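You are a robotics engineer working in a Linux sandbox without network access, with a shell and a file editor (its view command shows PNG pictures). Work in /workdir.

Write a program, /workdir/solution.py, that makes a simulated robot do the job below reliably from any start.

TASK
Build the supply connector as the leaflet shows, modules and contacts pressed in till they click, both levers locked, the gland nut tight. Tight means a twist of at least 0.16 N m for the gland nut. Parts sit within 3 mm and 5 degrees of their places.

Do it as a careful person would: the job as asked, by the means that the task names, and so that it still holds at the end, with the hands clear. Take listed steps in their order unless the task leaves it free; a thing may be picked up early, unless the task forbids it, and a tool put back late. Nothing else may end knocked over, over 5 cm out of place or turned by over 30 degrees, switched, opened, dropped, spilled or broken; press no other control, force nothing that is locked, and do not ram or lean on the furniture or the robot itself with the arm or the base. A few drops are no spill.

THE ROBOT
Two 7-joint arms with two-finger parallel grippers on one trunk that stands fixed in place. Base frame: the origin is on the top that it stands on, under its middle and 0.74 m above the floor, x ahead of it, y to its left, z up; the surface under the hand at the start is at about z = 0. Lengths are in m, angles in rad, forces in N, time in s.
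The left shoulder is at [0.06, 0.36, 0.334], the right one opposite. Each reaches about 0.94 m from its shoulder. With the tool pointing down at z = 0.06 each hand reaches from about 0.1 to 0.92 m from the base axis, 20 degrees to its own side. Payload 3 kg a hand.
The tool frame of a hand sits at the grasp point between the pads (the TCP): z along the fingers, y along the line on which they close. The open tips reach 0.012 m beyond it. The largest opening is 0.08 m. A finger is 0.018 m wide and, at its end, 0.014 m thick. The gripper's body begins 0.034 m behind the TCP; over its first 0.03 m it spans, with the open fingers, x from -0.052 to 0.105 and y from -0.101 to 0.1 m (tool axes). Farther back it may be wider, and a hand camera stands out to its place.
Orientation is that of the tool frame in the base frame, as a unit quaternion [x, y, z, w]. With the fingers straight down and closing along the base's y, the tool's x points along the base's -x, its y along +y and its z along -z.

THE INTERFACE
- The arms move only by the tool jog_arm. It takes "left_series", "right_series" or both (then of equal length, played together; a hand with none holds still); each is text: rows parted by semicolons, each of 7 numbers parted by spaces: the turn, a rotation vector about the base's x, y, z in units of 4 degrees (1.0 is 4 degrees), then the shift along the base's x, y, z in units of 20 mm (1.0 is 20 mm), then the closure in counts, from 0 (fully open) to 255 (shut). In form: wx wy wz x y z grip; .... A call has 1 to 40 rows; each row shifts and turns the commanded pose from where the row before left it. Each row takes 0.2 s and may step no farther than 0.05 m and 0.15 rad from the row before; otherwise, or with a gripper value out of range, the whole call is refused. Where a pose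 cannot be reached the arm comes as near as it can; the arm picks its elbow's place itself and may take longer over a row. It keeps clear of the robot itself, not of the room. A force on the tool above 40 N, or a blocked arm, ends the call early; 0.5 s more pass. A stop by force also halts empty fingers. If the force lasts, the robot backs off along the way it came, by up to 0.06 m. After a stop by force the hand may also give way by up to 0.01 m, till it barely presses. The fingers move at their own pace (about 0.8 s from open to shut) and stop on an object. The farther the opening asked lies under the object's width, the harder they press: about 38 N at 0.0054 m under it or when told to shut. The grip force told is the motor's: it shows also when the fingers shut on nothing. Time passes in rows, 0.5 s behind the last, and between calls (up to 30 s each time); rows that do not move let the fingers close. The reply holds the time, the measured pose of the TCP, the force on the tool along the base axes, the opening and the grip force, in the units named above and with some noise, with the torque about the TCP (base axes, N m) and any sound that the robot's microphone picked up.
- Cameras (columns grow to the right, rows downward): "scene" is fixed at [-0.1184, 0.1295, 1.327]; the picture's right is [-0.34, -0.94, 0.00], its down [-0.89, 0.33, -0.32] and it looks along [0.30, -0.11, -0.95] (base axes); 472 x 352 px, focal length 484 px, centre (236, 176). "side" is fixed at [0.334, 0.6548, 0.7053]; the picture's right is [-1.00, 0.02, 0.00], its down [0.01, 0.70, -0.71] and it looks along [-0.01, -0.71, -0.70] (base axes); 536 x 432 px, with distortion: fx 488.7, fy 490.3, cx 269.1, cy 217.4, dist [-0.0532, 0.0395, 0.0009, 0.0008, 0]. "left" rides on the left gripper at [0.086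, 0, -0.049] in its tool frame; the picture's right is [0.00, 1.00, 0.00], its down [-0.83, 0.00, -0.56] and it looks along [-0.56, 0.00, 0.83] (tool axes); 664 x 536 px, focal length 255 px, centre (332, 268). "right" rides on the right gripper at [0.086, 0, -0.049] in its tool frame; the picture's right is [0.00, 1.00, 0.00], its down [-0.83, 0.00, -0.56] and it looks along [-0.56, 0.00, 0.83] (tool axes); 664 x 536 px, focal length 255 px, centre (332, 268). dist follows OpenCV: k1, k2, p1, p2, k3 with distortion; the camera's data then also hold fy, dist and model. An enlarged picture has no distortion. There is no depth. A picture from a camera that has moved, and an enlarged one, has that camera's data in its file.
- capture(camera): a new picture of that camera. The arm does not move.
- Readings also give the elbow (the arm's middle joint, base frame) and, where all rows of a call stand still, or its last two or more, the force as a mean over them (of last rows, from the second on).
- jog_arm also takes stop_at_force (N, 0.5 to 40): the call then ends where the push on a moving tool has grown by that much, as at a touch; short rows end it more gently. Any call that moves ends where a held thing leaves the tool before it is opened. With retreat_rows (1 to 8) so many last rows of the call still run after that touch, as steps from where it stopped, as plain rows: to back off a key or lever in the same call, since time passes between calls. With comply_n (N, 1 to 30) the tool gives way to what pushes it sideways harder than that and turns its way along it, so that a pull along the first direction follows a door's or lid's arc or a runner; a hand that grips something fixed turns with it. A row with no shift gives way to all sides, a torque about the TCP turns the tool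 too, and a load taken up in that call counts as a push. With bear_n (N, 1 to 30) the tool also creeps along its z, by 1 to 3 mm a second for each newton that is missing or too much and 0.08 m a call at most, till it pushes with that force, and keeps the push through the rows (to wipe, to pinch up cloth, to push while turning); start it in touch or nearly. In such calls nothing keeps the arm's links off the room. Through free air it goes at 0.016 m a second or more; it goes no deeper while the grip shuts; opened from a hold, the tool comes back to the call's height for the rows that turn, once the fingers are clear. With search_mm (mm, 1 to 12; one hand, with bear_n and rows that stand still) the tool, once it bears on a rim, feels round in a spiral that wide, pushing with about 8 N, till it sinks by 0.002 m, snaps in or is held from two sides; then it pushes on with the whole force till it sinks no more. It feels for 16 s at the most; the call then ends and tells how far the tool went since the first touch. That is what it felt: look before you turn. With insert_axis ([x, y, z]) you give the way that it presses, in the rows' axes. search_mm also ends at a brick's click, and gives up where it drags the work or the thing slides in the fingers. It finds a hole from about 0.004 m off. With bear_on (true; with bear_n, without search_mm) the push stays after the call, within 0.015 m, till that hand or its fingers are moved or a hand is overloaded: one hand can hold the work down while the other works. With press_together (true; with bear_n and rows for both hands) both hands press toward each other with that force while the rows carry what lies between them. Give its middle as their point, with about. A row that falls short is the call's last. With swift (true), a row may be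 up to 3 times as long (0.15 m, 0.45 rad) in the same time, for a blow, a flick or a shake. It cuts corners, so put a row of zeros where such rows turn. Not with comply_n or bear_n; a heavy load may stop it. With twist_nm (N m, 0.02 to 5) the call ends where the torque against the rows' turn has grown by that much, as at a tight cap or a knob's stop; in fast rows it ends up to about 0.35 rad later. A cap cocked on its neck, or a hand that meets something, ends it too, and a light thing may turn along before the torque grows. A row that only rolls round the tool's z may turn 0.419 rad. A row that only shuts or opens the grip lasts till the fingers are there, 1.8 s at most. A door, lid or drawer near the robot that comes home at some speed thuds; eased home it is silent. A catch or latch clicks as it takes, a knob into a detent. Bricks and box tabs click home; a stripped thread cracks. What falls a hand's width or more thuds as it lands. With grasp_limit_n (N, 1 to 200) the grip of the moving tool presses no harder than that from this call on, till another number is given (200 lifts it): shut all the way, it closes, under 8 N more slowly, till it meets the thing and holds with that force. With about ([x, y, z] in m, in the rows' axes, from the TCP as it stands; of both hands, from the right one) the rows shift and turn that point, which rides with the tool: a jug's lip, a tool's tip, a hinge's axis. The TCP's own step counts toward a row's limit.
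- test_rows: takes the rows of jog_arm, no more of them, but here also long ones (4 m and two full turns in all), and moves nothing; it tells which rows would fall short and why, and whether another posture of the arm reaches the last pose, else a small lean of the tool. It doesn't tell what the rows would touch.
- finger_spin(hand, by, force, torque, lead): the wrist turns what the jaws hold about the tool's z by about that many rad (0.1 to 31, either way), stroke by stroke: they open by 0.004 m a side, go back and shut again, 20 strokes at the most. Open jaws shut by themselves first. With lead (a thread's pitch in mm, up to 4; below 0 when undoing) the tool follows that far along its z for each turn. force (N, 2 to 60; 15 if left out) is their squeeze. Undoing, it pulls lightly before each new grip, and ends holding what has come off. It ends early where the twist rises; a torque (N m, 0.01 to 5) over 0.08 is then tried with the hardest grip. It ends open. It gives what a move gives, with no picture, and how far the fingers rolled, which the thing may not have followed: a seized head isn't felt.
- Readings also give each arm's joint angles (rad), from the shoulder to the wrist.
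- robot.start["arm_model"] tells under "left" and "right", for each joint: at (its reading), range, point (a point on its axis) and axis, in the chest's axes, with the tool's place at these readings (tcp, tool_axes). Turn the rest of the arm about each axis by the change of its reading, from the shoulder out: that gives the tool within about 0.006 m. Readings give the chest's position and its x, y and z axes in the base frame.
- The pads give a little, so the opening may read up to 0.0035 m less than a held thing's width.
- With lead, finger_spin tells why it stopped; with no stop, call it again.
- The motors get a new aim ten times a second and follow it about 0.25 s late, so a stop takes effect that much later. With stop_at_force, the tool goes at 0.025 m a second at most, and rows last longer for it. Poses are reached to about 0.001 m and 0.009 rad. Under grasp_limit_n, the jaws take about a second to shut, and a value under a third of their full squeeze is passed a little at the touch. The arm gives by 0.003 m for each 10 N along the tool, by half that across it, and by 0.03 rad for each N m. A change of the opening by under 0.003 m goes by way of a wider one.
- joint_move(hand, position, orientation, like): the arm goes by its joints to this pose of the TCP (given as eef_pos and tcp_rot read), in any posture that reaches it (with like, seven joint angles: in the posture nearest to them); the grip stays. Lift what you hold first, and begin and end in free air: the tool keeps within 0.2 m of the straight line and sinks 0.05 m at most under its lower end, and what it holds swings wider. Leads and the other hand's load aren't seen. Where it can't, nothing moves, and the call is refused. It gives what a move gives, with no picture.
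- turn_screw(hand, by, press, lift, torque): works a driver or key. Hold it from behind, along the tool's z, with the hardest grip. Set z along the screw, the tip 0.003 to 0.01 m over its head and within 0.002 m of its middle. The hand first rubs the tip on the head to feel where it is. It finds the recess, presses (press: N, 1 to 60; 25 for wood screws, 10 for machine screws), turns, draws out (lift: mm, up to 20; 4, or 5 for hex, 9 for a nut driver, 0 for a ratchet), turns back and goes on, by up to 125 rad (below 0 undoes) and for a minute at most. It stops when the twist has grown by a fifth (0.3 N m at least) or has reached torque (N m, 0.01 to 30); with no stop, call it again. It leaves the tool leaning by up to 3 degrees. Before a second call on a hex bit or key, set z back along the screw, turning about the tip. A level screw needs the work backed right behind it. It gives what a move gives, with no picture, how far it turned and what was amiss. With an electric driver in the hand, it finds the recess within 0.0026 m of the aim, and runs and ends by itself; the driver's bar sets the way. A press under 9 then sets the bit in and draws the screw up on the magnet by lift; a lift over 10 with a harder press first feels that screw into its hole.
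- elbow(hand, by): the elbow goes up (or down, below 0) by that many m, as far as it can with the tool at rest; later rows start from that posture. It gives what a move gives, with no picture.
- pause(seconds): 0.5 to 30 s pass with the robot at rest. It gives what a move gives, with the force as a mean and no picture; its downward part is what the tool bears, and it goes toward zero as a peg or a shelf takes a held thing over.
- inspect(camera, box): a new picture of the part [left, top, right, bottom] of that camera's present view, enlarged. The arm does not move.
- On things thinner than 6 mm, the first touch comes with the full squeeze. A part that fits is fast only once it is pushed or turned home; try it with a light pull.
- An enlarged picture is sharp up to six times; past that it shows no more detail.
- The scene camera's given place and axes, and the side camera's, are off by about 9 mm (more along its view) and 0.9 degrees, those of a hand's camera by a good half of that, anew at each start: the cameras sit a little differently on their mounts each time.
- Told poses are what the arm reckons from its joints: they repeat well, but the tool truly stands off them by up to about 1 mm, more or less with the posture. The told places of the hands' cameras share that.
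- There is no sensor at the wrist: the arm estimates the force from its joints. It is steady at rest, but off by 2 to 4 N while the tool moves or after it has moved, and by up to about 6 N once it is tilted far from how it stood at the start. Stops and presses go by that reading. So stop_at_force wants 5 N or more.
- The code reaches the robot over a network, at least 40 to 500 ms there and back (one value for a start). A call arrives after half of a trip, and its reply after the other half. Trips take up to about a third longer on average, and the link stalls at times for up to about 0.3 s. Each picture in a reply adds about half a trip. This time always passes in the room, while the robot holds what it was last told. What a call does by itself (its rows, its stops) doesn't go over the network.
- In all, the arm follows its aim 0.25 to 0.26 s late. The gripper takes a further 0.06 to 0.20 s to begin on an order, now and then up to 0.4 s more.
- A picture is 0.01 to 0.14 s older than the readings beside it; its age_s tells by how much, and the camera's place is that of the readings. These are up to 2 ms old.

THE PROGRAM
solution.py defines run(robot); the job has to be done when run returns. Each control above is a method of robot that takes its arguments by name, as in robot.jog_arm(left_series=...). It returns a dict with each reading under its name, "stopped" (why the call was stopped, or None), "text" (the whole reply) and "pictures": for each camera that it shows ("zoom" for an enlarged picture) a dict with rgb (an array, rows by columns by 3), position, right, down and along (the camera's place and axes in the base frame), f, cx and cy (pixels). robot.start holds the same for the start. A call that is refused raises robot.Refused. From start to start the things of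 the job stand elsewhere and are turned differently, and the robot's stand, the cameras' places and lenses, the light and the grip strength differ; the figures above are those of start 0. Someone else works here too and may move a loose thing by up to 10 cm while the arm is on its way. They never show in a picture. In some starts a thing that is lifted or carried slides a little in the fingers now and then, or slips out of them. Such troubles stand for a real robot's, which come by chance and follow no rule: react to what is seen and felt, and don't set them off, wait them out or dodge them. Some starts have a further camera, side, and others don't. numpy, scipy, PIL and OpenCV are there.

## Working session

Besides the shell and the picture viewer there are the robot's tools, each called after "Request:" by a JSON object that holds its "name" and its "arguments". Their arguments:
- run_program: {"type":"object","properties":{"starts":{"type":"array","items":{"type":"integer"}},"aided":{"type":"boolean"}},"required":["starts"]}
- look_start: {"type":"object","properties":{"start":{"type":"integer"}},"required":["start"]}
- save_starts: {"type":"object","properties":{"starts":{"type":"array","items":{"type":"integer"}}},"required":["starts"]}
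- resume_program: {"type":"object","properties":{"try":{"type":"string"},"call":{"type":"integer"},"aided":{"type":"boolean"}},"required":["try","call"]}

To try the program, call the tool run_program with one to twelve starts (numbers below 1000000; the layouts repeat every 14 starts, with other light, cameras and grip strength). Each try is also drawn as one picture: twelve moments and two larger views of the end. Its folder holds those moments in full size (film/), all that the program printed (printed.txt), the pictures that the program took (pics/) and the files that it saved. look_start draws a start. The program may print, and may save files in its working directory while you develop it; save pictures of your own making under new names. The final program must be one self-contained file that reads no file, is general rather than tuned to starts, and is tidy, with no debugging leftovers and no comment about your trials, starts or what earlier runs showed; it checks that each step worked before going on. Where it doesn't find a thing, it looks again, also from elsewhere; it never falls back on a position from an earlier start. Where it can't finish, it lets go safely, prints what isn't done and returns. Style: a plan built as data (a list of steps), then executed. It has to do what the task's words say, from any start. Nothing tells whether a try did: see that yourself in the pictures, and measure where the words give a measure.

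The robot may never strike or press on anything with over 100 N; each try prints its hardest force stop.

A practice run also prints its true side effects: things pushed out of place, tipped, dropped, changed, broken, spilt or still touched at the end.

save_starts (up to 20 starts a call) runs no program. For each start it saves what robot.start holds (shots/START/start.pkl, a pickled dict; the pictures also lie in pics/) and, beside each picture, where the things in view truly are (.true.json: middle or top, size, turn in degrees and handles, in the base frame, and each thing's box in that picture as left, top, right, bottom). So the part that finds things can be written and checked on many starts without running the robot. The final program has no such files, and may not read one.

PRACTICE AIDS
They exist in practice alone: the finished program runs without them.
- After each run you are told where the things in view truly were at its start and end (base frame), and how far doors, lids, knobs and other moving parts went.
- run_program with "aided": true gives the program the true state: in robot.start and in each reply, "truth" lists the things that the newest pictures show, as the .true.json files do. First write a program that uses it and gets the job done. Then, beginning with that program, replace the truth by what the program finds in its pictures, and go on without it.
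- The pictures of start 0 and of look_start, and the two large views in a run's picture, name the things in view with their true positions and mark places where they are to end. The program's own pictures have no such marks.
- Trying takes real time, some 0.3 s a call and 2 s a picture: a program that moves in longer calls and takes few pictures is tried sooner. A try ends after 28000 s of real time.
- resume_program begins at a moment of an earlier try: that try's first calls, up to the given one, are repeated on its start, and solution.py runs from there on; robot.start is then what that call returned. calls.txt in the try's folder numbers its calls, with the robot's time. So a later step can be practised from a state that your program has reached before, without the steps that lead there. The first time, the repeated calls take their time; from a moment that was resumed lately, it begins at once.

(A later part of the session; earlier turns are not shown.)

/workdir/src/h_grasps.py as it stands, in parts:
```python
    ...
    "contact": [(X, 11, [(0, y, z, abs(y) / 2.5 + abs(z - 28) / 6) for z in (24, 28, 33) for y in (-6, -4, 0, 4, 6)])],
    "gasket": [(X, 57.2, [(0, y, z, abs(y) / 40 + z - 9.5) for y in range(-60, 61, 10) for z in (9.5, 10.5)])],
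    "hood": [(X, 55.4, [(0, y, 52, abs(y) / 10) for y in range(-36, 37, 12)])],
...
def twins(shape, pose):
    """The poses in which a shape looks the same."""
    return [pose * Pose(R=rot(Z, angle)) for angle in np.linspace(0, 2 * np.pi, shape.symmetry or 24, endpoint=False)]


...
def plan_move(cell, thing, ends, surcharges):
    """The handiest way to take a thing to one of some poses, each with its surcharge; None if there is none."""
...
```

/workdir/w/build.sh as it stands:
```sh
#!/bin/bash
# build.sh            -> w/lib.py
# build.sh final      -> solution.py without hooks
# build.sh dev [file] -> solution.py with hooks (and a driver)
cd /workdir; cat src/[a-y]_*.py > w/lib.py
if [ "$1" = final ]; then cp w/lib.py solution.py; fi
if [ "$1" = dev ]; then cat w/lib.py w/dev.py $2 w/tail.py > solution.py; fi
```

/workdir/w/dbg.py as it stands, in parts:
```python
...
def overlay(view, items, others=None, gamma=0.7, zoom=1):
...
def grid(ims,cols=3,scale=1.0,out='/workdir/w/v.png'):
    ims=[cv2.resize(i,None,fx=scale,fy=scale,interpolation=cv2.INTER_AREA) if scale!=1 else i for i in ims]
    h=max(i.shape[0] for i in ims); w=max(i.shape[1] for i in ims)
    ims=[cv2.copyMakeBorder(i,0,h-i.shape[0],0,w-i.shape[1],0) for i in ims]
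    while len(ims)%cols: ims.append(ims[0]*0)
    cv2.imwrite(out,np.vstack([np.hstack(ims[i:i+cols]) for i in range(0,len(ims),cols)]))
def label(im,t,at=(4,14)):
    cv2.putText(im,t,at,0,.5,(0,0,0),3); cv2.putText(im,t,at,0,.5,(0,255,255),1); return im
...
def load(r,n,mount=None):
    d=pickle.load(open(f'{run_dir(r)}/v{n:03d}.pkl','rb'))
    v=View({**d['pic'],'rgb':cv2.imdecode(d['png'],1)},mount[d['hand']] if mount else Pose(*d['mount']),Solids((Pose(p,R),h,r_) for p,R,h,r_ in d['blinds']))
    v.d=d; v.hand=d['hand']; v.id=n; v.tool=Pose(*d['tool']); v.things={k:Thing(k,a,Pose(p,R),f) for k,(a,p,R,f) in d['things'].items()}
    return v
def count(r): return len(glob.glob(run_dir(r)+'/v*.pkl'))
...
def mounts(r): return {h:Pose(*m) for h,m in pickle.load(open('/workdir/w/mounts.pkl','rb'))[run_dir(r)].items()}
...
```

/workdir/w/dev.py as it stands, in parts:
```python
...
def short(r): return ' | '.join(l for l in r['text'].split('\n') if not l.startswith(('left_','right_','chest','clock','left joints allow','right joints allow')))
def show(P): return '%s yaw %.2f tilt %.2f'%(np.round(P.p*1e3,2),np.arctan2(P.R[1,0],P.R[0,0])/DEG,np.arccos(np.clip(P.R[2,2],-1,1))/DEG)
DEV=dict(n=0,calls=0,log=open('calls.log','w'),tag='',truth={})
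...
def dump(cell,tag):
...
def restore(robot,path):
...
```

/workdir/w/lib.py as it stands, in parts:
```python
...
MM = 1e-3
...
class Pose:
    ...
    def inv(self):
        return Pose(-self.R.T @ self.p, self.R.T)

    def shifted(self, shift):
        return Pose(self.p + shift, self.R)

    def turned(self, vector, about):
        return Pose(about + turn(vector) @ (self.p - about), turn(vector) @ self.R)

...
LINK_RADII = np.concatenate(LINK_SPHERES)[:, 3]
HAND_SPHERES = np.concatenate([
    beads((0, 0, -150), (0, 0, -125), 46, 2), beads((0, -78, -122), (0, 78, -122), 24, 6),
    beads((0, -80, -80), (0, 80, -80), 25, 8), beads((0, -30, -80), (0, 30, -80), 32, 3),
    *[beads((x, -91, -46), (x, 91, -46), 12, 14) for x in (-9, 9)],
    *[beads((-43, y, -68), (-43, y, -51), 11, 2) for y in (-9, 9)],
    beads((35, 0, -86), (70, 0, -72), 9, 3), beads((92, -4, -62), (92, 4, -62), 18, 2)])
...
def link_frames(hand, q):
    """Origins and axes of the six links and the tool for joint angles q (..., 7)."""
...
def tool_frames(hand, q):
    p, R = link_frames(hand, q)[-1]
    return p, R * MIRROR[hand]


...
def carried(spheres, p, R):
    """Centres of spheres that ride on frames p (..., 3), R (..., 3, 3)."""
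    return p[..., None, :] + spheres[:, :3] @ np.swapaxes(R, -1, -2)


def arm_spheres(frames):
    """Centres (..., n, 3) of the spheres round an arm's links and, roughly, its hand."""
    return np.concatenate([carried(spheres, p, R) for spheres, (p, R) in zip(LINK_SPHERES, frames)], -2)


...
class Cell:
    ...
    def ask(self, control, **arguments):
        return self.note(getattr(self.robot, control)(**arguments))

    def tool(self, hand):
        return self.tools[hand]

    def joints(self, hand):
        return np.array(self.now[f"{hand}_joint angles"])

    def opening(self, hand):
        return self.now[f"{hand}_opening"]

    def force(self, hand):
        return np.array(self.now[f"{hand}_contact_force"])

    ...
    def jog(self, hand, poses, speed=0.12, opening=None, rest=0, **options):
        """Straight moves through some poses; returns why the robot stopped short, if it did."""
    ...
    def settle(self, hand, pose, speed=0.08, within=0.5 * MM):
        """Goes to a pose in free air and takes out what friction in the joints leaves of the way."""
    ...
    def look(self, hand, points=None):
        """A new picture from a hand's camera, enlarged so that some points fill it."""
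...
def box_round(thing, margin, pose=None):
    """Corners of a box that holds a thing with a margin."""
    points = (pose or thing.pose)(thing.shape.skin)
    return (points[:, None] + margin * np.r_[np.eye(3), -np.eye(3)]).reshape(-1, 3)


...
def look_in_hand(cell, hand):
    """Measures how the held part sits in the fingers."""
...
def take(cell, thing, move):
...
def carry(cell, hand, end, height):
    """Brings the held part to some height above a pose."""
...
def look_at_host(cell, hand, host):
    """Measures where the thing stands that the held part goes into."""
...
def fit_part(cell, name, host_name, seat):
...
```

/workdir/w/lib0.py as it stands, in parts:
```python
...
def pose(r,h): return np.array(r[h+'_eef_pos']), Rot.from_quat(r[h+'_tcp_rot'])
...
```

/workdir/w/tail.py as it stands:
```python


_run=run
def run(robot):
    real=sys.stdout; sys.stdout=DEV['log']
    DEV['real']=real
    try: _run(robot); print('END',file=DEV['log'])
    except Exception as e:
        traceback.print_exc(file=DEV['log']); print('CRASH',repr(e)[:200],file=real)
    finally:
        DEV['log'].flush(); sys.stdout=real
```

```bash
cd /workdir && grep -v '^[0-9]' runs/030_start0/calls.log | grep -v '  view' | cut -c1-250
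```

```text
W [[ 0.0001  1.     -0.    ]
 [ 0.9063 -0.0001 -0.4226]
 [-0.4226  0.     -0.9063]] [np.float64(0.004348644905550509), np.float64(0.004055820891116102), np.float64(0.008365545949578636)]
W None
W 0.067
W 4 [-2.2094 -0.1283 -1.2566] [-5.1 -2.5 -4.2] [0.18, -0.26, 0.01] 
W 8 [-2.3093 -0.0969 -1.5609] [-4.9 -3.2 -6.8] [0.29, -0.11, -0.25] 
W 12 [-2.3092  0.0123 -1.3113] [-4.  -1.9 -5.8] [0.19, -0.52, -0.03] 
W 16 [-2.3091  0.1948 -1.8888] [-1.5 -0.6 -6.5] [0.29, 0.16, -0.16] 
W 20 [-2.609   0.145  -1.8743] [-3.7 -1.7 -6.9] [0.25, 0.13, -0.07] 
W 24 [-2.3089 -0.2443 -0.5494] [-5.9 -0.4 -4.8] [0.05, -0.32, -0.01] 
W 28 [-2.4087  0.1186 -1.3962] [-2.8  0.  -6.9] [0.31, 0.25, -0.12] 
W 32 [-2.3085  0.4241 -1.5975] [-4.7  3.2 -2.9] [0.18, 0.66, -0.5] 
W 36 [-2.3083  0.4615 -1.6366] [-6.3  0.5 -6.5] [-0.01, -0.52, 0.06] 
W 40 [-2.2081 -0.1811 -1.1978] [-4.7 -0.9 -5.1] [0.22, 0.21, -0.1] 
W 44 [-2.3078 -0.2166 -0.9662] [-3.5 -1.5 -6.2] [0.06, 0.61, -0.35] 
W 48 [-2.2075  0.341  -1.3278] [-4.6  3.7 -8.6] [-0.01, 0.82, -0.36] 
W 52 [-2.2073  3.5768 -3.6696] [ -5.6  17.6 -15.5] [0.02, 0.54, -0.53] 
W [[-0.0001 -1.      0.    ]
 [-0.9063  0.0001  0.4226]
 [-0.4226  0.     -0.9063]] [np.float64(0.004348644905550509), np.float64(0.0049587036502397415), np.float64(0.008365545949578602)]
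W None
W 0.067
W 52 [ 0.0092 -3.8762 -4.4696] [ -2.7  -9.5 -13.2] [-0.1, -0.57, -0.13] 
STATE k call 365
move plug right [ 0.   0.  27.5] yaw 90.00 tilt 180.00 0.16666666666666666 0.0348 [254.87  20.71 109.91] yaw -104.89 tilt 0.00
loose plug [ 349.83 -137.42    0.  ] yaw 175.16 tilt 0.00 moved [-0.1692  1.5803  0.    ] 0.5876965215352482 83.95667346751665
gripped 0.0 (np.float64(0.0005111049063404801), np.float64(0.0026730230549168394))
held plug moved [ 3.7914 -0.7546 -3.2433] [ -0.0149 -11.4928  -0.0225] 0.18346140760865323 43.940807523230674
held plug moved [ 0.5331 -0.0098  1.3011] [-0.3069 -2.7283 -0.1581] 0.1356177132453832 50.00450434408574
host hood [254.61  19.88  42.73] yaw 179.77 tilt 0.00 moved [-0.2629 -0.834   0.4899] 0.7182171736773147 328.40948873192906
held plug moved [-6.5419  0.1599  3.9704] [-0.2292 -6.0615 -0.0683] 0.19663317726899754 30.834048923798903
host hood [254.68  19.75  42.84] yaw 179.77 tilt 0.00 moved [-0.1945 -0.9632  0.5947] 0.7296538672808855 315.7156505165919
in False [-0.1447  0.1943 -1.2723] [-0.2  1.6  0.8]
seated plug [256.41  19.12 103.45] yaw -105.22 tilt 0.00 [ 1.7255 -0.6305 -5.3907] 0.47300190847081564
STATE l call 386
END
```

```bash
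cd /workdir && sed -i 's/range(-60, 61, 10) for z in (9.5, 10.5)/range(-60, 61, 10) for z in (9.5, 10.5)/' src/h_grasps.py && cat > w/e6.py <<'E'

def run(robot):
    cell=restore(robot,'/workdir/runs/030_start0/sl.pkl')
    cell.things['plug'].pose=Pose([.263,-.151,0]); cell.things['plug'].fitted=False
    fit_part(cell,'plug','hood',Pose([0,0,.066]))
    dump(cell,'m')
    thing,host=cell.things['nut'],cell.things['hood']; seat=Pose([0,0,.080])
    move=plan_move(cell,thing,twins(thing.shape,host.pose*seat),np.zeros(6)); hand=move.hand
    print('W',hand,show(move.grasp.tool))
    take(cell,thing,move); carry(cell,hand,move.end,.03)
    seat = Pose(seat.p, host.pose.R.T @ move.end.R)
    for height in (20,13):
        look_in_hand(cell, hand)
        host_pose = look_at_host(cell, hand, host)
        home = host_pose * seat * cell.loads[hand][1].inv()
        cell.settle(hand, home.shifted(Z * height * MM), 0.06)
    dump(cell,'n')
    cell.jog(hand, [home.shifted(Z * -15 * MM)], 0.008, stop_at_force=6); print('W',(cell.tool(hand).p - home.p) * 1e3, cell.force(hand),short(cell.now),cell.joints(hand))
    look_in_hand(cell,hand)
    dump(cell,'o')
    for k in range(5):
        P=cell.tool(hand)
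        cell.jog(hand,[P.turned(-Z*.4,P.p)],0.1,bear_n=5,twist_nm=.3); print('W',(cell.tool(hand).p - home.p) * 1e3, cell.force(hand),cell.now[hand+'_torque'],short(cell.now),cell.joints(hand)[6])
    look_in_hand(cell,hand)
    dump(cell,'p')
    for k in range(3):
        cell.ask('finger_spin',hand=hand,by=6.28,force=15,torque=0.2,lead=1.5); print('W',(cell.tool(hand).p - home.p) * 1e3, cell.force(hand),cell.now[hand+'_torque'],short(cell.now),cell.opening(hand),cell.joints(hand)[6])
        cell.look(hand,box_round(thing,.015,host.pose*seat))
E
w/build.sh dev w/e6.py
```

```text
(no output)
```

Request:
{"name": "resume_program", "arguments": {"try": "030_start0", "call": 386, "aided": true}}

```text
start 0: the program ran to its end; ended at 976 s after 63 calls; force stops 2, the hardest at 46 N; side effects: none; picture: runs/031_start0/film.png
truly, at the start (base frame, m): module frame middle [0.367, 0.086, 0.009], turned -79.0 degrees; red gasket middle [0.216, -0.255, 0.013], turned -95.0 degrees; connector hood middle [0.449, -0.334, 0.04], turned -97.0 degrees; blue gland plug middle [0.35, -0.139, 0.012], turned -155.0 degrees; beige signal module middle [0.371, 0.259, 0.018], turned 15.0 degrees; blue air module middle [0.131, -0.084, 0.018], turned -38.0 degrees; black power module middle [0.263, 0.19, 0.018], turned 6.0 degrees; green data module middle [0.234, 0.285, 0.022], turned 26.0 degrees; orange motor module middle [0.039, 0.22, 0.018], turned -63.0 degrees; white coax module middle [0.446, 0.172, 0.018], turned -126.0 degrees; power contact middle [0.323, -0.054, 0.017], turned 4.0 degrees; power contact middle [0.062, -0.139, 0.017], turned 33.0 degrees; gland nut middle [0.349, -0.339, 0.013], turned -115.0 degrees; connector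 leaflet middle [0.624, 0.056, 0.133], turned -77.0 degrees; contact rack middle [0.37, -0.065, 0.009], turned -90.0 degrees
truly, at the end (base frame, m): red gasket middle [0.255, 0.02, 0.039], turned 90.0 degrees; connector hood middle [0.255, 0.02, 0.082], turned -90.0 degrees; blue gland plug middle [0.256, 0.02, 0.12], turned -133.0 degrees; gland nut middle [0.255, 0.02, 0.123], turned 63.0 degrees; right locking lever middle [0.255, -0.066, 0.058], turned to 0.1 degrees (shut 0.0, open 48.0); left locking lever middle [0.255, 0.106, 0.058], turned to 0.0 degrees (shut 0.0, open 48.0); contact rack middle [0.37, -0.065, 0.009], turned -90.0 degrees; gasket rest middle [0.216, -0.255, 0.005], turned -95.0 degrees; module tray middle [0.255, 0.351, 0.006], turned -87.0 degrees; connector leaflet middle [0.624, 0.056, 0.133], turned -77.0 degrees
truly, parts that move: left locking lever turns from 0 (shut) to 48 (open) degrees: 48 at the start, -0 to 48 on the way, 0 at the end; right locking lever turns from 0 (shut) to 48 (open) degrees: 48 at the start, -0 to 48 on the way, 0.1 at the end
```

```bash
cd /workdir && grep -v '^[0-9]' runs/031_start0/calls.log | grep -v '  view' | cut -c1-450
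```

```text
move plug left [ 0.   0.  27.5] yaw 90.00 tilt 180.00 0.16666666666666666 0.0348 [254.87  20.71 109.91] yaw 90.11 tilt 0.00
loose plug [ 261.88 -151.63    0.  ] yaw 45.19 tilt 0.00 moved [-1.1194 -0.6336  0.    ] 0.7481682665412447 83.97433021732192
gripped 16.9 (np.float64(0.00043898008893691827), np.float64(0.003204746393048122))
held plug moved [-1.0348  0.1808 -0.4315] [-0.0626  0.1619 -0.0173] 0.6630762370358421 75.86282013421007
held plug moved [-0.0352  0.0608  0.0554] [0.0059 0.114  0.0264] 0.6534870820646135 75.81751050332754
host hood [254.71  19.56  42.57] yaw 179.31 tilt 0.00 moved [-0.1692 -1.1549  0.3233] 0.6322003600973211 286.13185196051666
held plug moved [ 0.2053 -0.0112 -0.0876] [-0.0738  0.1424 -0.0056] 0.6203174455676874 74.76279622430145
host hood [254.55  19.62  42.6 ] yaw 179.28 tilt 0.00 moved [-0.3221 -1.0903  0.3609] 0.6670320956703432 273.2110044783045
in False [ 0.2264 -0.2532  0.367 ] [ 1.  -1.3  0.8]
seated plug [254.6   19.65 107.81] yaw 89.29 tilt 0.00 [ 0.0469  0.0278 -0.7961] 0.7127425690707389
STATE m call 410
W right [ 0.  0. 15.] yaw -90.00 tilt 180.00
loose nut [ 348.1  -339.43    0.  ] yaw 125.24 tilt 0.00 moved [-0.9013 -0.4302  0.    ] 0.5645762468199405 121.62050072470399
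gripped 33.5 (np.float64(0.0005529118029850049), np.float64(0.002912662004664078))
held nut moved [ 0.2441  0.0548 -0.7202] [-0.0529  0.1696 -0.1204] 0.6726536000902386 119.46871821531369
EXC 424 joint_move it found no way there; nothing moved
EXC from [-0.365, 0.328, 0.564, 2.541, 2.641, -0.361, 0.033] to [-0.254, 0.081, 0.921, 2.582, 1.463, 0.112, 0.2]  feet links ['327@0', '383@0', '303@0', '204@0'] hand 172@0 stand links ['278@29', '339@29', '339@29', '332@29'] hand 316@0 other 396@29 self {(0, 5): '196@0', (0, 6): '167@0', (1, 4): '131@29', (1, 5): '159@0', (1, 6): '174@0', (2, 6): '286@0', (4, 6): '19@1'} room 214@0
held nut moved [-0.0498 -0.0262  0.0428] [-0.1537 -0.0367 -0.1302] 0.6504558853086152 119.49288793506388
host hood [255.24  19.81  42.87] yaw 179.84 tilt 0.00 moved [ 0.3625 -0.9002  0.6224] 0.6089475423228826 276.09011404255034
held nut moved [ 0.038   0.0182 -0.0322] [-0.0468 -0.0159 -0.1131] 0.6396236091370378 119.50697188274515
host hood [255.55  19.66  42.9 ] yaw 179.83 tilt 0.00 moved [ 0.6791 -1.0465  0.6528] 0.6262902398139654 248.74794926076044
STATE n call 434
W [-0.4068 -0.1677 -7.5871] [0.1 0.1 1.8] stopped in row 15 (right hand): the force on the tool changed by as much as was asked; the commanded pose now lies on the row's line, as far along as the tool got [-0.15   0.145  1.196  2.632 -0.3    0.476  0.794]
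held nut moved [ 0.0947 -0.0064  0.0374] [-0.0475  0.3763 -0.0371] 0.6455812282225616 119.30064577585392
STATE o call 436
W [-0.1068 -0.4677 -7.6871] [1.1 0.  0.9] [-0.07, 0.08, 0.09]  1.148
W [-0.2068 -0.6677 -7.7871] [-1.6 -1.1  6. ] [-0.21, 0.03, 0.01]  1.513
W [-0.2068 -0.5677 -7.8871] [-1.3 -3.9  8.1] [-0.23, 0.22, 0.01]  1.897
W [ 2.4932 -2.5677 -8.3871] [-3.   0.8  1.8] [-0.18, -0.32, 0.1] stops so far: 1, the hardest at 46 N | stopped in row 3 (right hand): the force on the tool passed its limit at 46 N (the readings are from after the stop); the commanded pose is now the measured one 2.086
W [ 2.7932 -3.7677 -8.8871] [-3.2 -0.4  3.6] [0.03, -0.11, 0.08] stops so far: 2, the hardest at 46 N | stopped in row 3 (right hand): the force on the tool passed its limit at 43 N (the readings are from after the stop); the commanded pose is now the measured one 1.991
held nut moved [ 3.182  -0.3327 -1.2112] [-1.7755 -1.0715 -0.7422] 0.7430256549937443 119.58050380302743
STATE p call 442
W [ 0.5932 -1.1677 -9.2871] [0.3 0.5 1.8] [-0.1, -0.23, -0.09] stops so far: 2, the hardest at 46 N | fingers rolled: 6.283 | strokes: 7 0.0518 1.658
W [ 0.2932 -1.1677 -8.9871] [0.6 0.2 1.8] [-0.07, -0.05, 0.17] stops so far: 2, the hardest at 46 N | fingers rolled: 6.283 | strokes: 3 0.0515 2.059
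W [ -0.4068  -0.6677 -10.5871] [0.3 0.6 1.2] [-0.08, 0.05, -0.03] stops so far: 2, the hardest at 46 N | fingers rolled: 4.206 | strokes: 4 | stopped: the twist at the wrist rose to the torque asked for 0.0518 -0.639
END
```

```bash
cd /workdir && tail -2 runs/031_start0/calls.txt; cat > w/e6.py <<'E'

def run(robot):
    cell=restore(robot,'/workdir/runs/031_start0/sp.pkl'); hand='right'
    def tr():
        cell.look(hand); print('W',[t for t in DEV['truth'] if t['name']=='gland nut'])
    tr()
    for T in (.2,.2,.25,.3,.4,.5,.7,1,1.5,2):
        cell.ask('finger_spin',hand=hand,by=3,force=15,torque=T,lead=1.5); print('W',T,cell.tool(hand).p*1e3, cell.force(hand),cell.now[hand+'_torque'],short(cell.now)[40:],cell.opening(hand),cell.joints(hand)[6])
        cell.look(hand); print('W    ',[(t['centre'],t['yaw']) for t in DEV['truth'] if t['name']=='gland nut'])
E
w/build.sh dev w/e6.py
```

```text
447 975.1 s finger_spin
448 975.5 s inspect
```

Request:
{"name": "resume_program", "arguments": {"try": "031_start0", "call": 447, "aided": true}}

```text
start 0: the program ran to its end; ended at 1102 s after 21 calls; force stops 0; side effects: none; picture: runs/032_start0/film.png
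truly, at the start (base frame, m): module frame middle [0.367, 0.086, 0.009], turned -79.0 degrees; red gasket middle [0.216, -0.255, 0.013], turned -95.0 degrees; connector hood middle [0.449, -0.334, 0.04], turned -97.0 degrees; blue gland plug middle [0.35, -0.139, 0.012], turned -155.0 degrees; beige signal module middle [0.371, 0.259, 0.018], turned 15.0 degrees; blue air module middle [0.131, -0.084, 0.018], turned -38.0 degrees; black power module middle [0.263, 0.19, 0.018], turned 6.0 degrees; green data module middle [0.234, 0.285, 0.022], turned 26.0 degrees; orange motor module middle [0.039, 0.22, 0.018], turned -63.0 degrees; white coax module middle [0.446, 0.172, 0.018], turned -126.0 degrees; power contact middle [0.323, -0.054, 0.017], turned 4.0 degrees; power contact middle [0.062, -0.139, 0.017], turned 33.0 degrees; gland nut middle [0.349, -0.339, 0.013], turned -115.0 degrees; connector leaflet middle [0.624, 0.056, 0.133], turned -77.0 degrees; contact rack middle [0.37, -0.065, 0.009], turned -90.0 degrees
truly, at the end (base frame, m): red gasket middle [0.256, 0.02, 0.039], turned 90.0 degrees; connector hood middle [0.256, 0.019, 0.082], turned -90.0 degrees; gland nut middle [0.256, 0.019, 0.123], turned 62.0 degrees; right locking lever middle [0.255, -0.066, 0.058], turned to 0.0 degrees (shut 0.0, open 48.0); left locking lever middle [0.255, 0.106, 0.058], turned to 0.1 degrees (shut 0.0, open 48.0); contact rack middle [0.37, -0.065, 0.009], turned -90.0 degrees; gasket rest middle [0.216, -0.255, 0.005], turned -95.0 degrees; module tray middle [0.255, 0.351, 0.006], turned -87.0 degrees; connector leaflet middle [0.624, 0.056, 0.133], turned -77.0 degrees
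truly, parts that move: left locking lever turns from 0 (shut) to 48 (open) degrees: 0 at the start, 0 to 0.1 on the way, 0.1 at the end; right locking lever turns from 0 (shut) to 48 (open) degrees: 0.1 at the start, 0 to 0.1 on the way, 0 at the end
```

```bash
cd /workdir && grep -v '^[0-9]' runs/032_start0/calls.log | grep -v '  view' | cut -c1-450
```

```text
W [{'name': 'gland nut', 'centre': [0.255, 0.02, 0.123], 'size': [0.034, 0.039, 0.026], 'yaw': 62.0, 'tilt': 0, 'foot_top_z': [0.11, 0.136]}]
W 0.2 [255.5  20.4 124.2] [0.6 0.  1.9] [0.01, 0.05, -0.05] pped: the twist at the wrist rose to the torque asked for 0.0518 -0.407
W     [([0.255, 0.02, 0.123], 59.0)]
W 0.2 [255.4  20.3 124.2] [-1.   0.8  0.9] [-0.12, -0.17, -0.04] pped: the twist at the wrist rose to the torque asked for 0.0518 -0.405
W     [([0.255, 0.02, 0.123], 59.0)]
W 0.25 [255.4  20.5 124. ] [0.  0.5 2.2] [-0.04, -0.09, 0.09] pped: the twist at the wrist rose to the torque asked for 0.0518 -0.396
W     [([0.255, 0.02, 0.123], 59.0)]
W 0.3 [255.5  21.  123.7] [0.5 0.7 1.3] [-0.06, -0.1, 0.06] ed: the twist at the wrist rose to the torque asked for 0.0518 -0.384
W     [([0.255, 0.02, 0.123], 59.0)]
W 0.4 [255.4  20.2 123.4] [0.6 0.1 2.1] [0.09, 0.08, 0.1] pped: the twist at the wrist rose to the torque asked for 0.0526 -0.346
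W     [([0.255, 0.02, 0.123], 59.0)]
W 0.5 [255.7  16.4 122.4] [ 1.2 -0.2  1.7] [-0.1, 0.06, 0.07] pped: the twist at the wrist rose to the torque asked for 0.0526 -0.382
W     [([0.255, 0.02, 0.123], 59.0)]
W 0.7 [227.5  16.8 121.3] [0.9 1.  2.1] [-0.13, 0.04, 0.07] pped: the grip shut on nothing 0.0 1.386
W     [([0.256, 0.019, 0.123], 62.0)]
W 1 [227.5  16.8 121.3] [1.1 0.7 2.2] [-0.11, 0.07, 0.03] ed: the jaws are shut, and hold nothing 0.0 1.386
W     [([0.256, 0.019, 0.123], 62.0)]
W 1.5 [227.5  16.8 121.3] [1.1 0.8 2.2] [-0.1, 0.09, 0.01] ed: the jaws are shut, and hold nothing 0.0 1.386
W     [([0.256, 0.019, 0.123], 62.0)]
W 2 [227.5  16.8 121.3] [0.9 0.9 2.3] [-0.08, 0.05, -0.03] ed: the jaws are shut, and hold nothing 0.0 1.386
W     [([0.256, 0.019, 0.123], 62.0)]
END
```

```bash
cd /workdir && grep finger_spin runs/032_start0/calls.log | grep -o 'fingers rolled.*' | head -7 | cut -c1-60; cat w/e2.py; cd w
python - <<'E'
from dbg import *
q=np.array([-0.731, -0.915, -0.031, 2.002, 0.56, 1.386, -2.456]); T=tool_frames('right',q); c=carried(HAND_SPHERES,*T); print((c[:,1]-HAND_SPHERES[:,3]).min(), (arm_spheres(link_frames('right',q))[:,1]-LINK_RADII).min())
r='017_start41'; m=mounts(r); n=count(r); print(n)
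vs=[load(r,i,m) for i in range(1,n+1)]
grid([label(overlay(v,[]),'%d %s %.0f'%(v.id,v.hand,v.f)) for v in vs[:30]],6,0.42)
E
```

```text
fingers rolled: 0.035 | strokes: 2 | stopped: the twist at t
fingers rolled: 0.017 | strokes: 2 | stopped: the twist at t
fingers rolled: 0.017 | strokes: 2 | stopped: the twist at t
fingers rolled: 0.0 | strokes: 2 | stopped: the twist at the
fingers rolled: 0.017 | strokes: 2 | stopped: the twist at t
fingers rolled: 2.775 | strokes: 6 | stopped: the twist at t
fingers rolled: 1.431 | strokes: 2 | stopped: the grip shut 
TAB={('module frame', 0.367, 0.086): 0.02, ('red gasket', 0.216, -0.255): 0.02, ('connector hood', 0.449, -0.334): 0.02, ('blue gland plug', 0.35, -0.139): 0.02, ('beige signal module', 0.371, 0.259): 0.02, ('blue air module', 0.131, -0.084): 0.02, ('black power module', 0.263, 0.19): 0.02, ('green data module', 0.234, 0.285): 0.02, ('orange motor module', 0.039, 0.22): 0.02, ('white coax module', 0.446, 0.172): 0.02, ('power contact', 0.323, -0.054): 0.02, ('power contact', 0.062, -0.139): 0.02, ('gland nut', 0.349, -0.339): 0.02, ('connector leaflet', 0.624, 0.056): 0.02, ('contact rack', 0.37, -0.065): 0.02, ('module frame', 0.379, -0.127): -0.18, ('red gasket', 0.218, -0.478): -0.18, ('connector hood', 0.386, -0.585): -0.18, ('blue gland plug', 0.214, -0.61): -0.18, ('beige signal module', 0.385, 0.045): -0.18, ('blue air module', 0.391, 0.192): -0.18, ('black power module', 0.051, 0.169): -0.18, ('green data module', 0.114, -0.032): -0.18, ('orange motor module', 0.46, -0.124): -0.18, ('white coax module', 0.444, 0.019): -0.18, ('power contact', 0.157, -0.156): -0.18, ('power contact', 0.183, -0.356): -0.18, ('gland nut', 0.222, -0.71): -0.18, ('connector leaflet', 0.607, -0.157): -0.18, ('gasket rest', 0.218, -0.478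): -0.18, ('contact rack', 0.37, -0.265): -0.18, ('module frame', 0.368, 0.004): -0.08, ('red gasket', 0.277, -0.366): -0.08, ('connector hood', 0.426, -0.464): -0.08, ('blue gland plug', 0.151, -0.23): -0.08, ('beige signal module', 0.07, -0.058): -0.08, ('blue air module', 0.042, 0.129): -0.08, ('black power module', 0.248, 0.132): -0.08, ('green data module', 0.334, 0.137): -0.08, ('orange motor module', 0.304, 0.342): -0.08, ('white coax module', 0.151, 0.235): -0.08, ('power contact', 0.433, 0.159): -0.08, ('power contact', 0.441, -0.105): -0.08, ('gland nut', 0.253, -0.55): -0.08, ('connector leaflet', 0.61, -0.064): -0.08, ('gasket rest', 0.277, -0.366): -0.08, ('contact rack', 0.37, -0.165): -0.08, ('module frame', 0.355, 0.114): -0.18, ('red gasket', 0.205, -0.441): -0.18, ('connector hood', 0.379, -0.441): -0.18, ('blue gland plug', 0.22, -0.604): -0.18, ('beige signal module', 0.127, -0.017): -0.18, ('blue air module', 0.35, -0.16): -0.18, ('black power module', 0.354, -0.002): -0.18, ('green data module', 0.411, 0.283): -0.18, ('orange motor module', 0.125, -0.151): -0.18, ('white coax module', 0.366, -0.094): -0.18, ('power contact', 0.418, -0.295): -0.18, ('power contact', 0.333, -0.628): -0.18, ('gland nut', 0.277, -0.718): -0.18, ('connector leaflet', 0.594, -0.268): -0.18, ('module frame', 0.369, -0.101): -0.18, ('red gasket', 0.172, -0.479): -0.18, ('connector hood', 0.334, -0.439): -0.18, ('blue gland plug', 0.458, -0.492): -0.18, ('beige signal module', 0.434, -0.099): -0.18, ('blue air module', 0.125, 0.072): -0.18, ('black power module', 0.246, 0.065): -0.18, ('green data module', 0.141, 0.277): -0.18, ('orange motor module', 0.061, -0.087): -0.18, ('white coax module', 0.374, 0.039): -0.18, ('power contact', 0.424, -0.285): -0.18, ('power contact',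 0.142, -0.195): -0.18, ('gland nut', 0.342, -0.605): -0.18, ('connector leaflet', 0.599, -0.138): -0.18, ('module frame', 0.37, -0.092): -0.18, ('red gasket', 0.206, -0.45): -0.18, ('connector hood', 0.382, -0.453): -0.18, ('blue gland plug', 0.127, -0.634): -0.18, ('beige signal module', 0.339, 0.197): -0.18, ('blue air module', 0.147, -0.113): -0.18, ('black power module', 0.23, 0.249): -0.18, ('green data module', 0.098, -0.078): -0.18, ('orange motor module', 0.294, 0.295): -0.18, ('white coax module', 0.425, 0.019): -0.18, ('power contact', 0.414, -0.233): -0.18, ('gland nut', 0.419, -0.576): -0.18, ('connector leaflet', 0.594, -0.093): -0.18, ('gasket rest', 0.206, -0.45): -0.18, ('module tray', 0.309, 0.122): -0.18, ('module frame', 0.417, -0.077): -0.18, ('red gasket', 0.161, -0.481): -0.18, ('connector hood', 0.246, -0.683): -0.18, ('blue gland plug', 0.471, -0.393): -0.18, ('beige signal module', 0.375, 0.076): -0.18, ('blue air module', 0.07, -0.049): -0.18, ('black power module', 0.435, 0.23): -0.18, ('green data module', 0.303, 0.222): -0.18, ('orange motor module', 0.056, 0.097): -0.18, ('white coax module', 0.374, 0.021): -0.18, ('power contact', 0.459, 0.047): -0.18, ('gland nut', 0.375, -0.527): -0.18, ('connector leaflet', 0.604, -0.099): -0.18, ('gasket rest', 0.161, -0.481): -0.18, ('power contact', 0.15, -0.226): -0.18, ('module frame', 0.426, 0.161): -0.08, ('red gasket', 0.327, -0.34): -0.08, ('connector hood', 0.178, -0.601): -0.08, ('blue gland plug', 0.433, -0.2): -0.08, ('beige signal module', 0.093, 0.097): -0.08, ('blue air module', 0.371, 0.185): -0.08, ('black power module', 0.486, 0.332): -0.08, ('green data module', 0.358, 0.361): -0.08, ('orange motor module', 0.132, 0.043): -0.08, ('white coax module', 0.132, -0.004): -0.08, ('power contact',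 0.377, 0.048): -0.08, ('power contact', 0.312, -0.197): -0.08, ('gland nut', 0.009, -0.219): -0.08, ('connector leaflet', 0.6, 0.014): -0.08, ('gasket rest', 0.327, -0.34): -0.08, ('module tray', 0.265, 0.215): -0.08, ('module frame', 0.381, 0.079): -0.03, ('red gasket', 0.269, -0.274): -0.03, ('connector hood', 0.268, -0.537): -0.03, ('blue gland plug', 0.362, -0.306): -0.03, ('beige signal module', 0.241, 0.173): -0.03, ('blue air module', 0.171, 0.034): -0.03, ('black power module', 0.369, 0.26): -0.03, ('green data module', 0.196, 0.239): -0.03, ('orange motor module', 0.12, 0.061): -0.03, ('white coax module', 0.466, 0.335): -0.03, ('power contact', 0.03, -0.162): -0.03, ('power contact', 0.367, -0.212): -0.03, ('gland nut', 0.344, -0.386): -0.03, ('connector leaflet', 0.611, -0.131): -0.03, ('contact rack', 0.37, -0.115): -0.03, ('gasket rest', 0.269, -0.274): -0.03, ('module frame', 0.396, 0.035): -0.03, ('red gasket', 0.25, -0.309): -0.03, ('connector hood', 0.356, -0.267): -0.03, ('blue gland plug', 0.449, -0.421): -0.03, ('beige signal module', 0.279, 0.123): -0.03, ('blue air module', 0.13, -0.029): -0.03, ('black power module', 0.042, 0.188): -0.03, ('green data module', 0.397, 0.216): -0.03, ('orange motor module', 0.086, -0.048): -0.03, ('white coax module', 0.375, 0.275): -0.03, ('gland nut', 0.451, -0.316): -0.03, ('connector leaflet', 0.56, 0.039): -0.03, ('module tray', 0.265, 0.265): -0.03, ('module frame', 0.36, 0.066): 0.02, ('red gasket', 0.221, -0.24): 0.02, ('connector hood', 0.481, -0.399): 0.02, ('blue gland plug', 0.394, -0.281): 0.02, ('beige signal module', 0.286, 0.458): 0.02, ('blue air module', 0.041, 0.199): 0.02, ('black power module', 0.103, 0.146): 0.02, ('green data module', 0.249, 0.289): 0.02, ('orange motor module', 0.404, 0.201):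 0.02, ('white coax module', 0.432, 0.283): 0.02, ('power contact', 0.426, 0.097): 0.02, ('power contact', 0.333, -0.244): 0.02, ('gland nut', 0.076, -0.235): 0.02, ('connector leaflet', 0.601, 0.001): 0.02, ('module tray', 0.284, 0.362): 0.02, ('module frame', 0.136, -0.045): -0.08, ('red gasket', 0.221, -0.352): -0.08, ('connector hood', 0.409, -0.365): -0.08, ('blue gland plug', 0.303, -0.498): -0.08, ('beige signal module', 0.384, 0.171): -0.08, ('blue air module', 0.087, 0.149): -0.08, ('black power module', 0.147, 0.195): -0.08, ('green data module', 0.421, 0.297): -0.08, ('orange motor module', 0.438, -0.052): -0.08, ('white coax module', 0.211, 0.162): -0.08, ('power contact', 0.338, 0.051): -0.08, ('power contact', 0.42, -0.159): -0.08, ('gland nut', 0.431, -0.552): -0.08, ('connector leaflet', 0.589, -0.061): -0.08, ('module frame', 0.399, -0.016): -0.08, ('red gasket', 0.197, -0.343): -0.08, ('connector hood', 0.374, -0.474): -0.08, ('blue gland plug', 0.253, -0.586): -0.08, ('beige signal module', 0.456, 0.159): -0.08, ('blue air module', 0.284, 0.396): -0.08, ('black power module', 0.296, 0.175): -0.08, ('green data module', 0.427, 0.088): -0.08, ('orange motor module', 0.241, 0.208): -0.08, ('white coax module', 0.057, 0.163): -0.08, ('power contact', 0.163, -0.008): -0.08, ('power contact', 0.32, -0.22): -0.08, ('gland nut', 0.329, -0.346): -0.08, ('connector leaflet', 0.607, -0.102): -0.08, ('gasket rest', 0.197, -0.343): -0.08, ('module frame', 0.068, 0.154): -0.03, ('red gasket', 0.192, -0.285): -0.03, ('connector hood', 0.197, -0.497): -0.03, ('blue gland plug', 0.342, -0.303): -0.03, ('beige signal module', 0.113, 0.027): -0.03, ('blue air module', 0.387, 0.022): -0.03, ('black power module', 0.24, 0.456): -0.03, ('green data module', 0.346, 0.387): -0.03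, ('orange motor module', 0.373, 0.113): -0.03, ('white coax module', 0.457, 0.096): -0.03, ('power contact', 0.374, -0.15): -0.03, ('power contact', 0.285, 0.107): -0.03, ('gland nut', 0.055, -0.122): -0.03, ('connector leaflet', 0.614, -0.106): -0.03, ('contact rack', 0.381, -0.115): -0.03}

def run(robot):
    cell=Cell(robot)
    for h in HANDS:
        t=cell.tool(h); cell.jog(h,[Pose([*t.p[:2],max(t.p[2],0.36)],t.R)],0.2)
    hy=[TAB[k] for k in [(t['name'],*t['centre'][:2]) for t in robot.start['truth']] if k in TAB][0]
    cell.rest('left')
    p=np.array([.27,0,0]); cell.go_and_see('left',p,eyes_round(p,.45,(0,45,90),(10,20)),(0,20*DEG)); cell.look('left')
    H=Pose([.255,hy,0]); cell.things['housing']=Thing('housing','housing',H,True)
    corners=H(cuboid(62,137,(0,50)))
    for h in HANDS:
        sgn=1 if h=='left' else -1
        for yaw in (-70,0,70):
            p=H([0,0,.03]); cell.go_and_see(h,p,eyes_round(p,.21,np.arange(-20,21,20)+180+yaw,(20,30)),np.array([-15,0,15])*DEG+yaw*DEG); cell.look(h,corners)
        for y,bear in [(.14,180),(.14,0),(.42,0),(.42,180)]:
            p=H([0,sgn*y,0]); t=time.time()
            try: cell.go_and_see(h,p,eyes_round(p,.42,(bear-20,bear,bear+20),(15,23)),np.array([-20,0,20])*DEG)
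            except Trouble as e: print('TROUBLE',h,y,e); continue
            lens=cell.lens(h)
            for cx in (-145,145):
                for cy in (-435,-145,145,435):
                    pts=H(np.array([[cx+a,cy+b,z] for a in np.linspace(-150,150,7) for b in np.linspace(-150,150,7) for z in (0,40)])*MM)
                    ok=lens.holds(pts)&~lens.blinds.hide(pts,lens.pose.p)&(unit(lens.pose.p-pts)[:,2]>np.cos(52*DEG))
                    if ok.mean()>.5: print(h,y,bear,cx,cy,ok.mean().round(2)); cell.look(h,pts[ok])
-0.5995238688342556 -0.60269501952758
44
```

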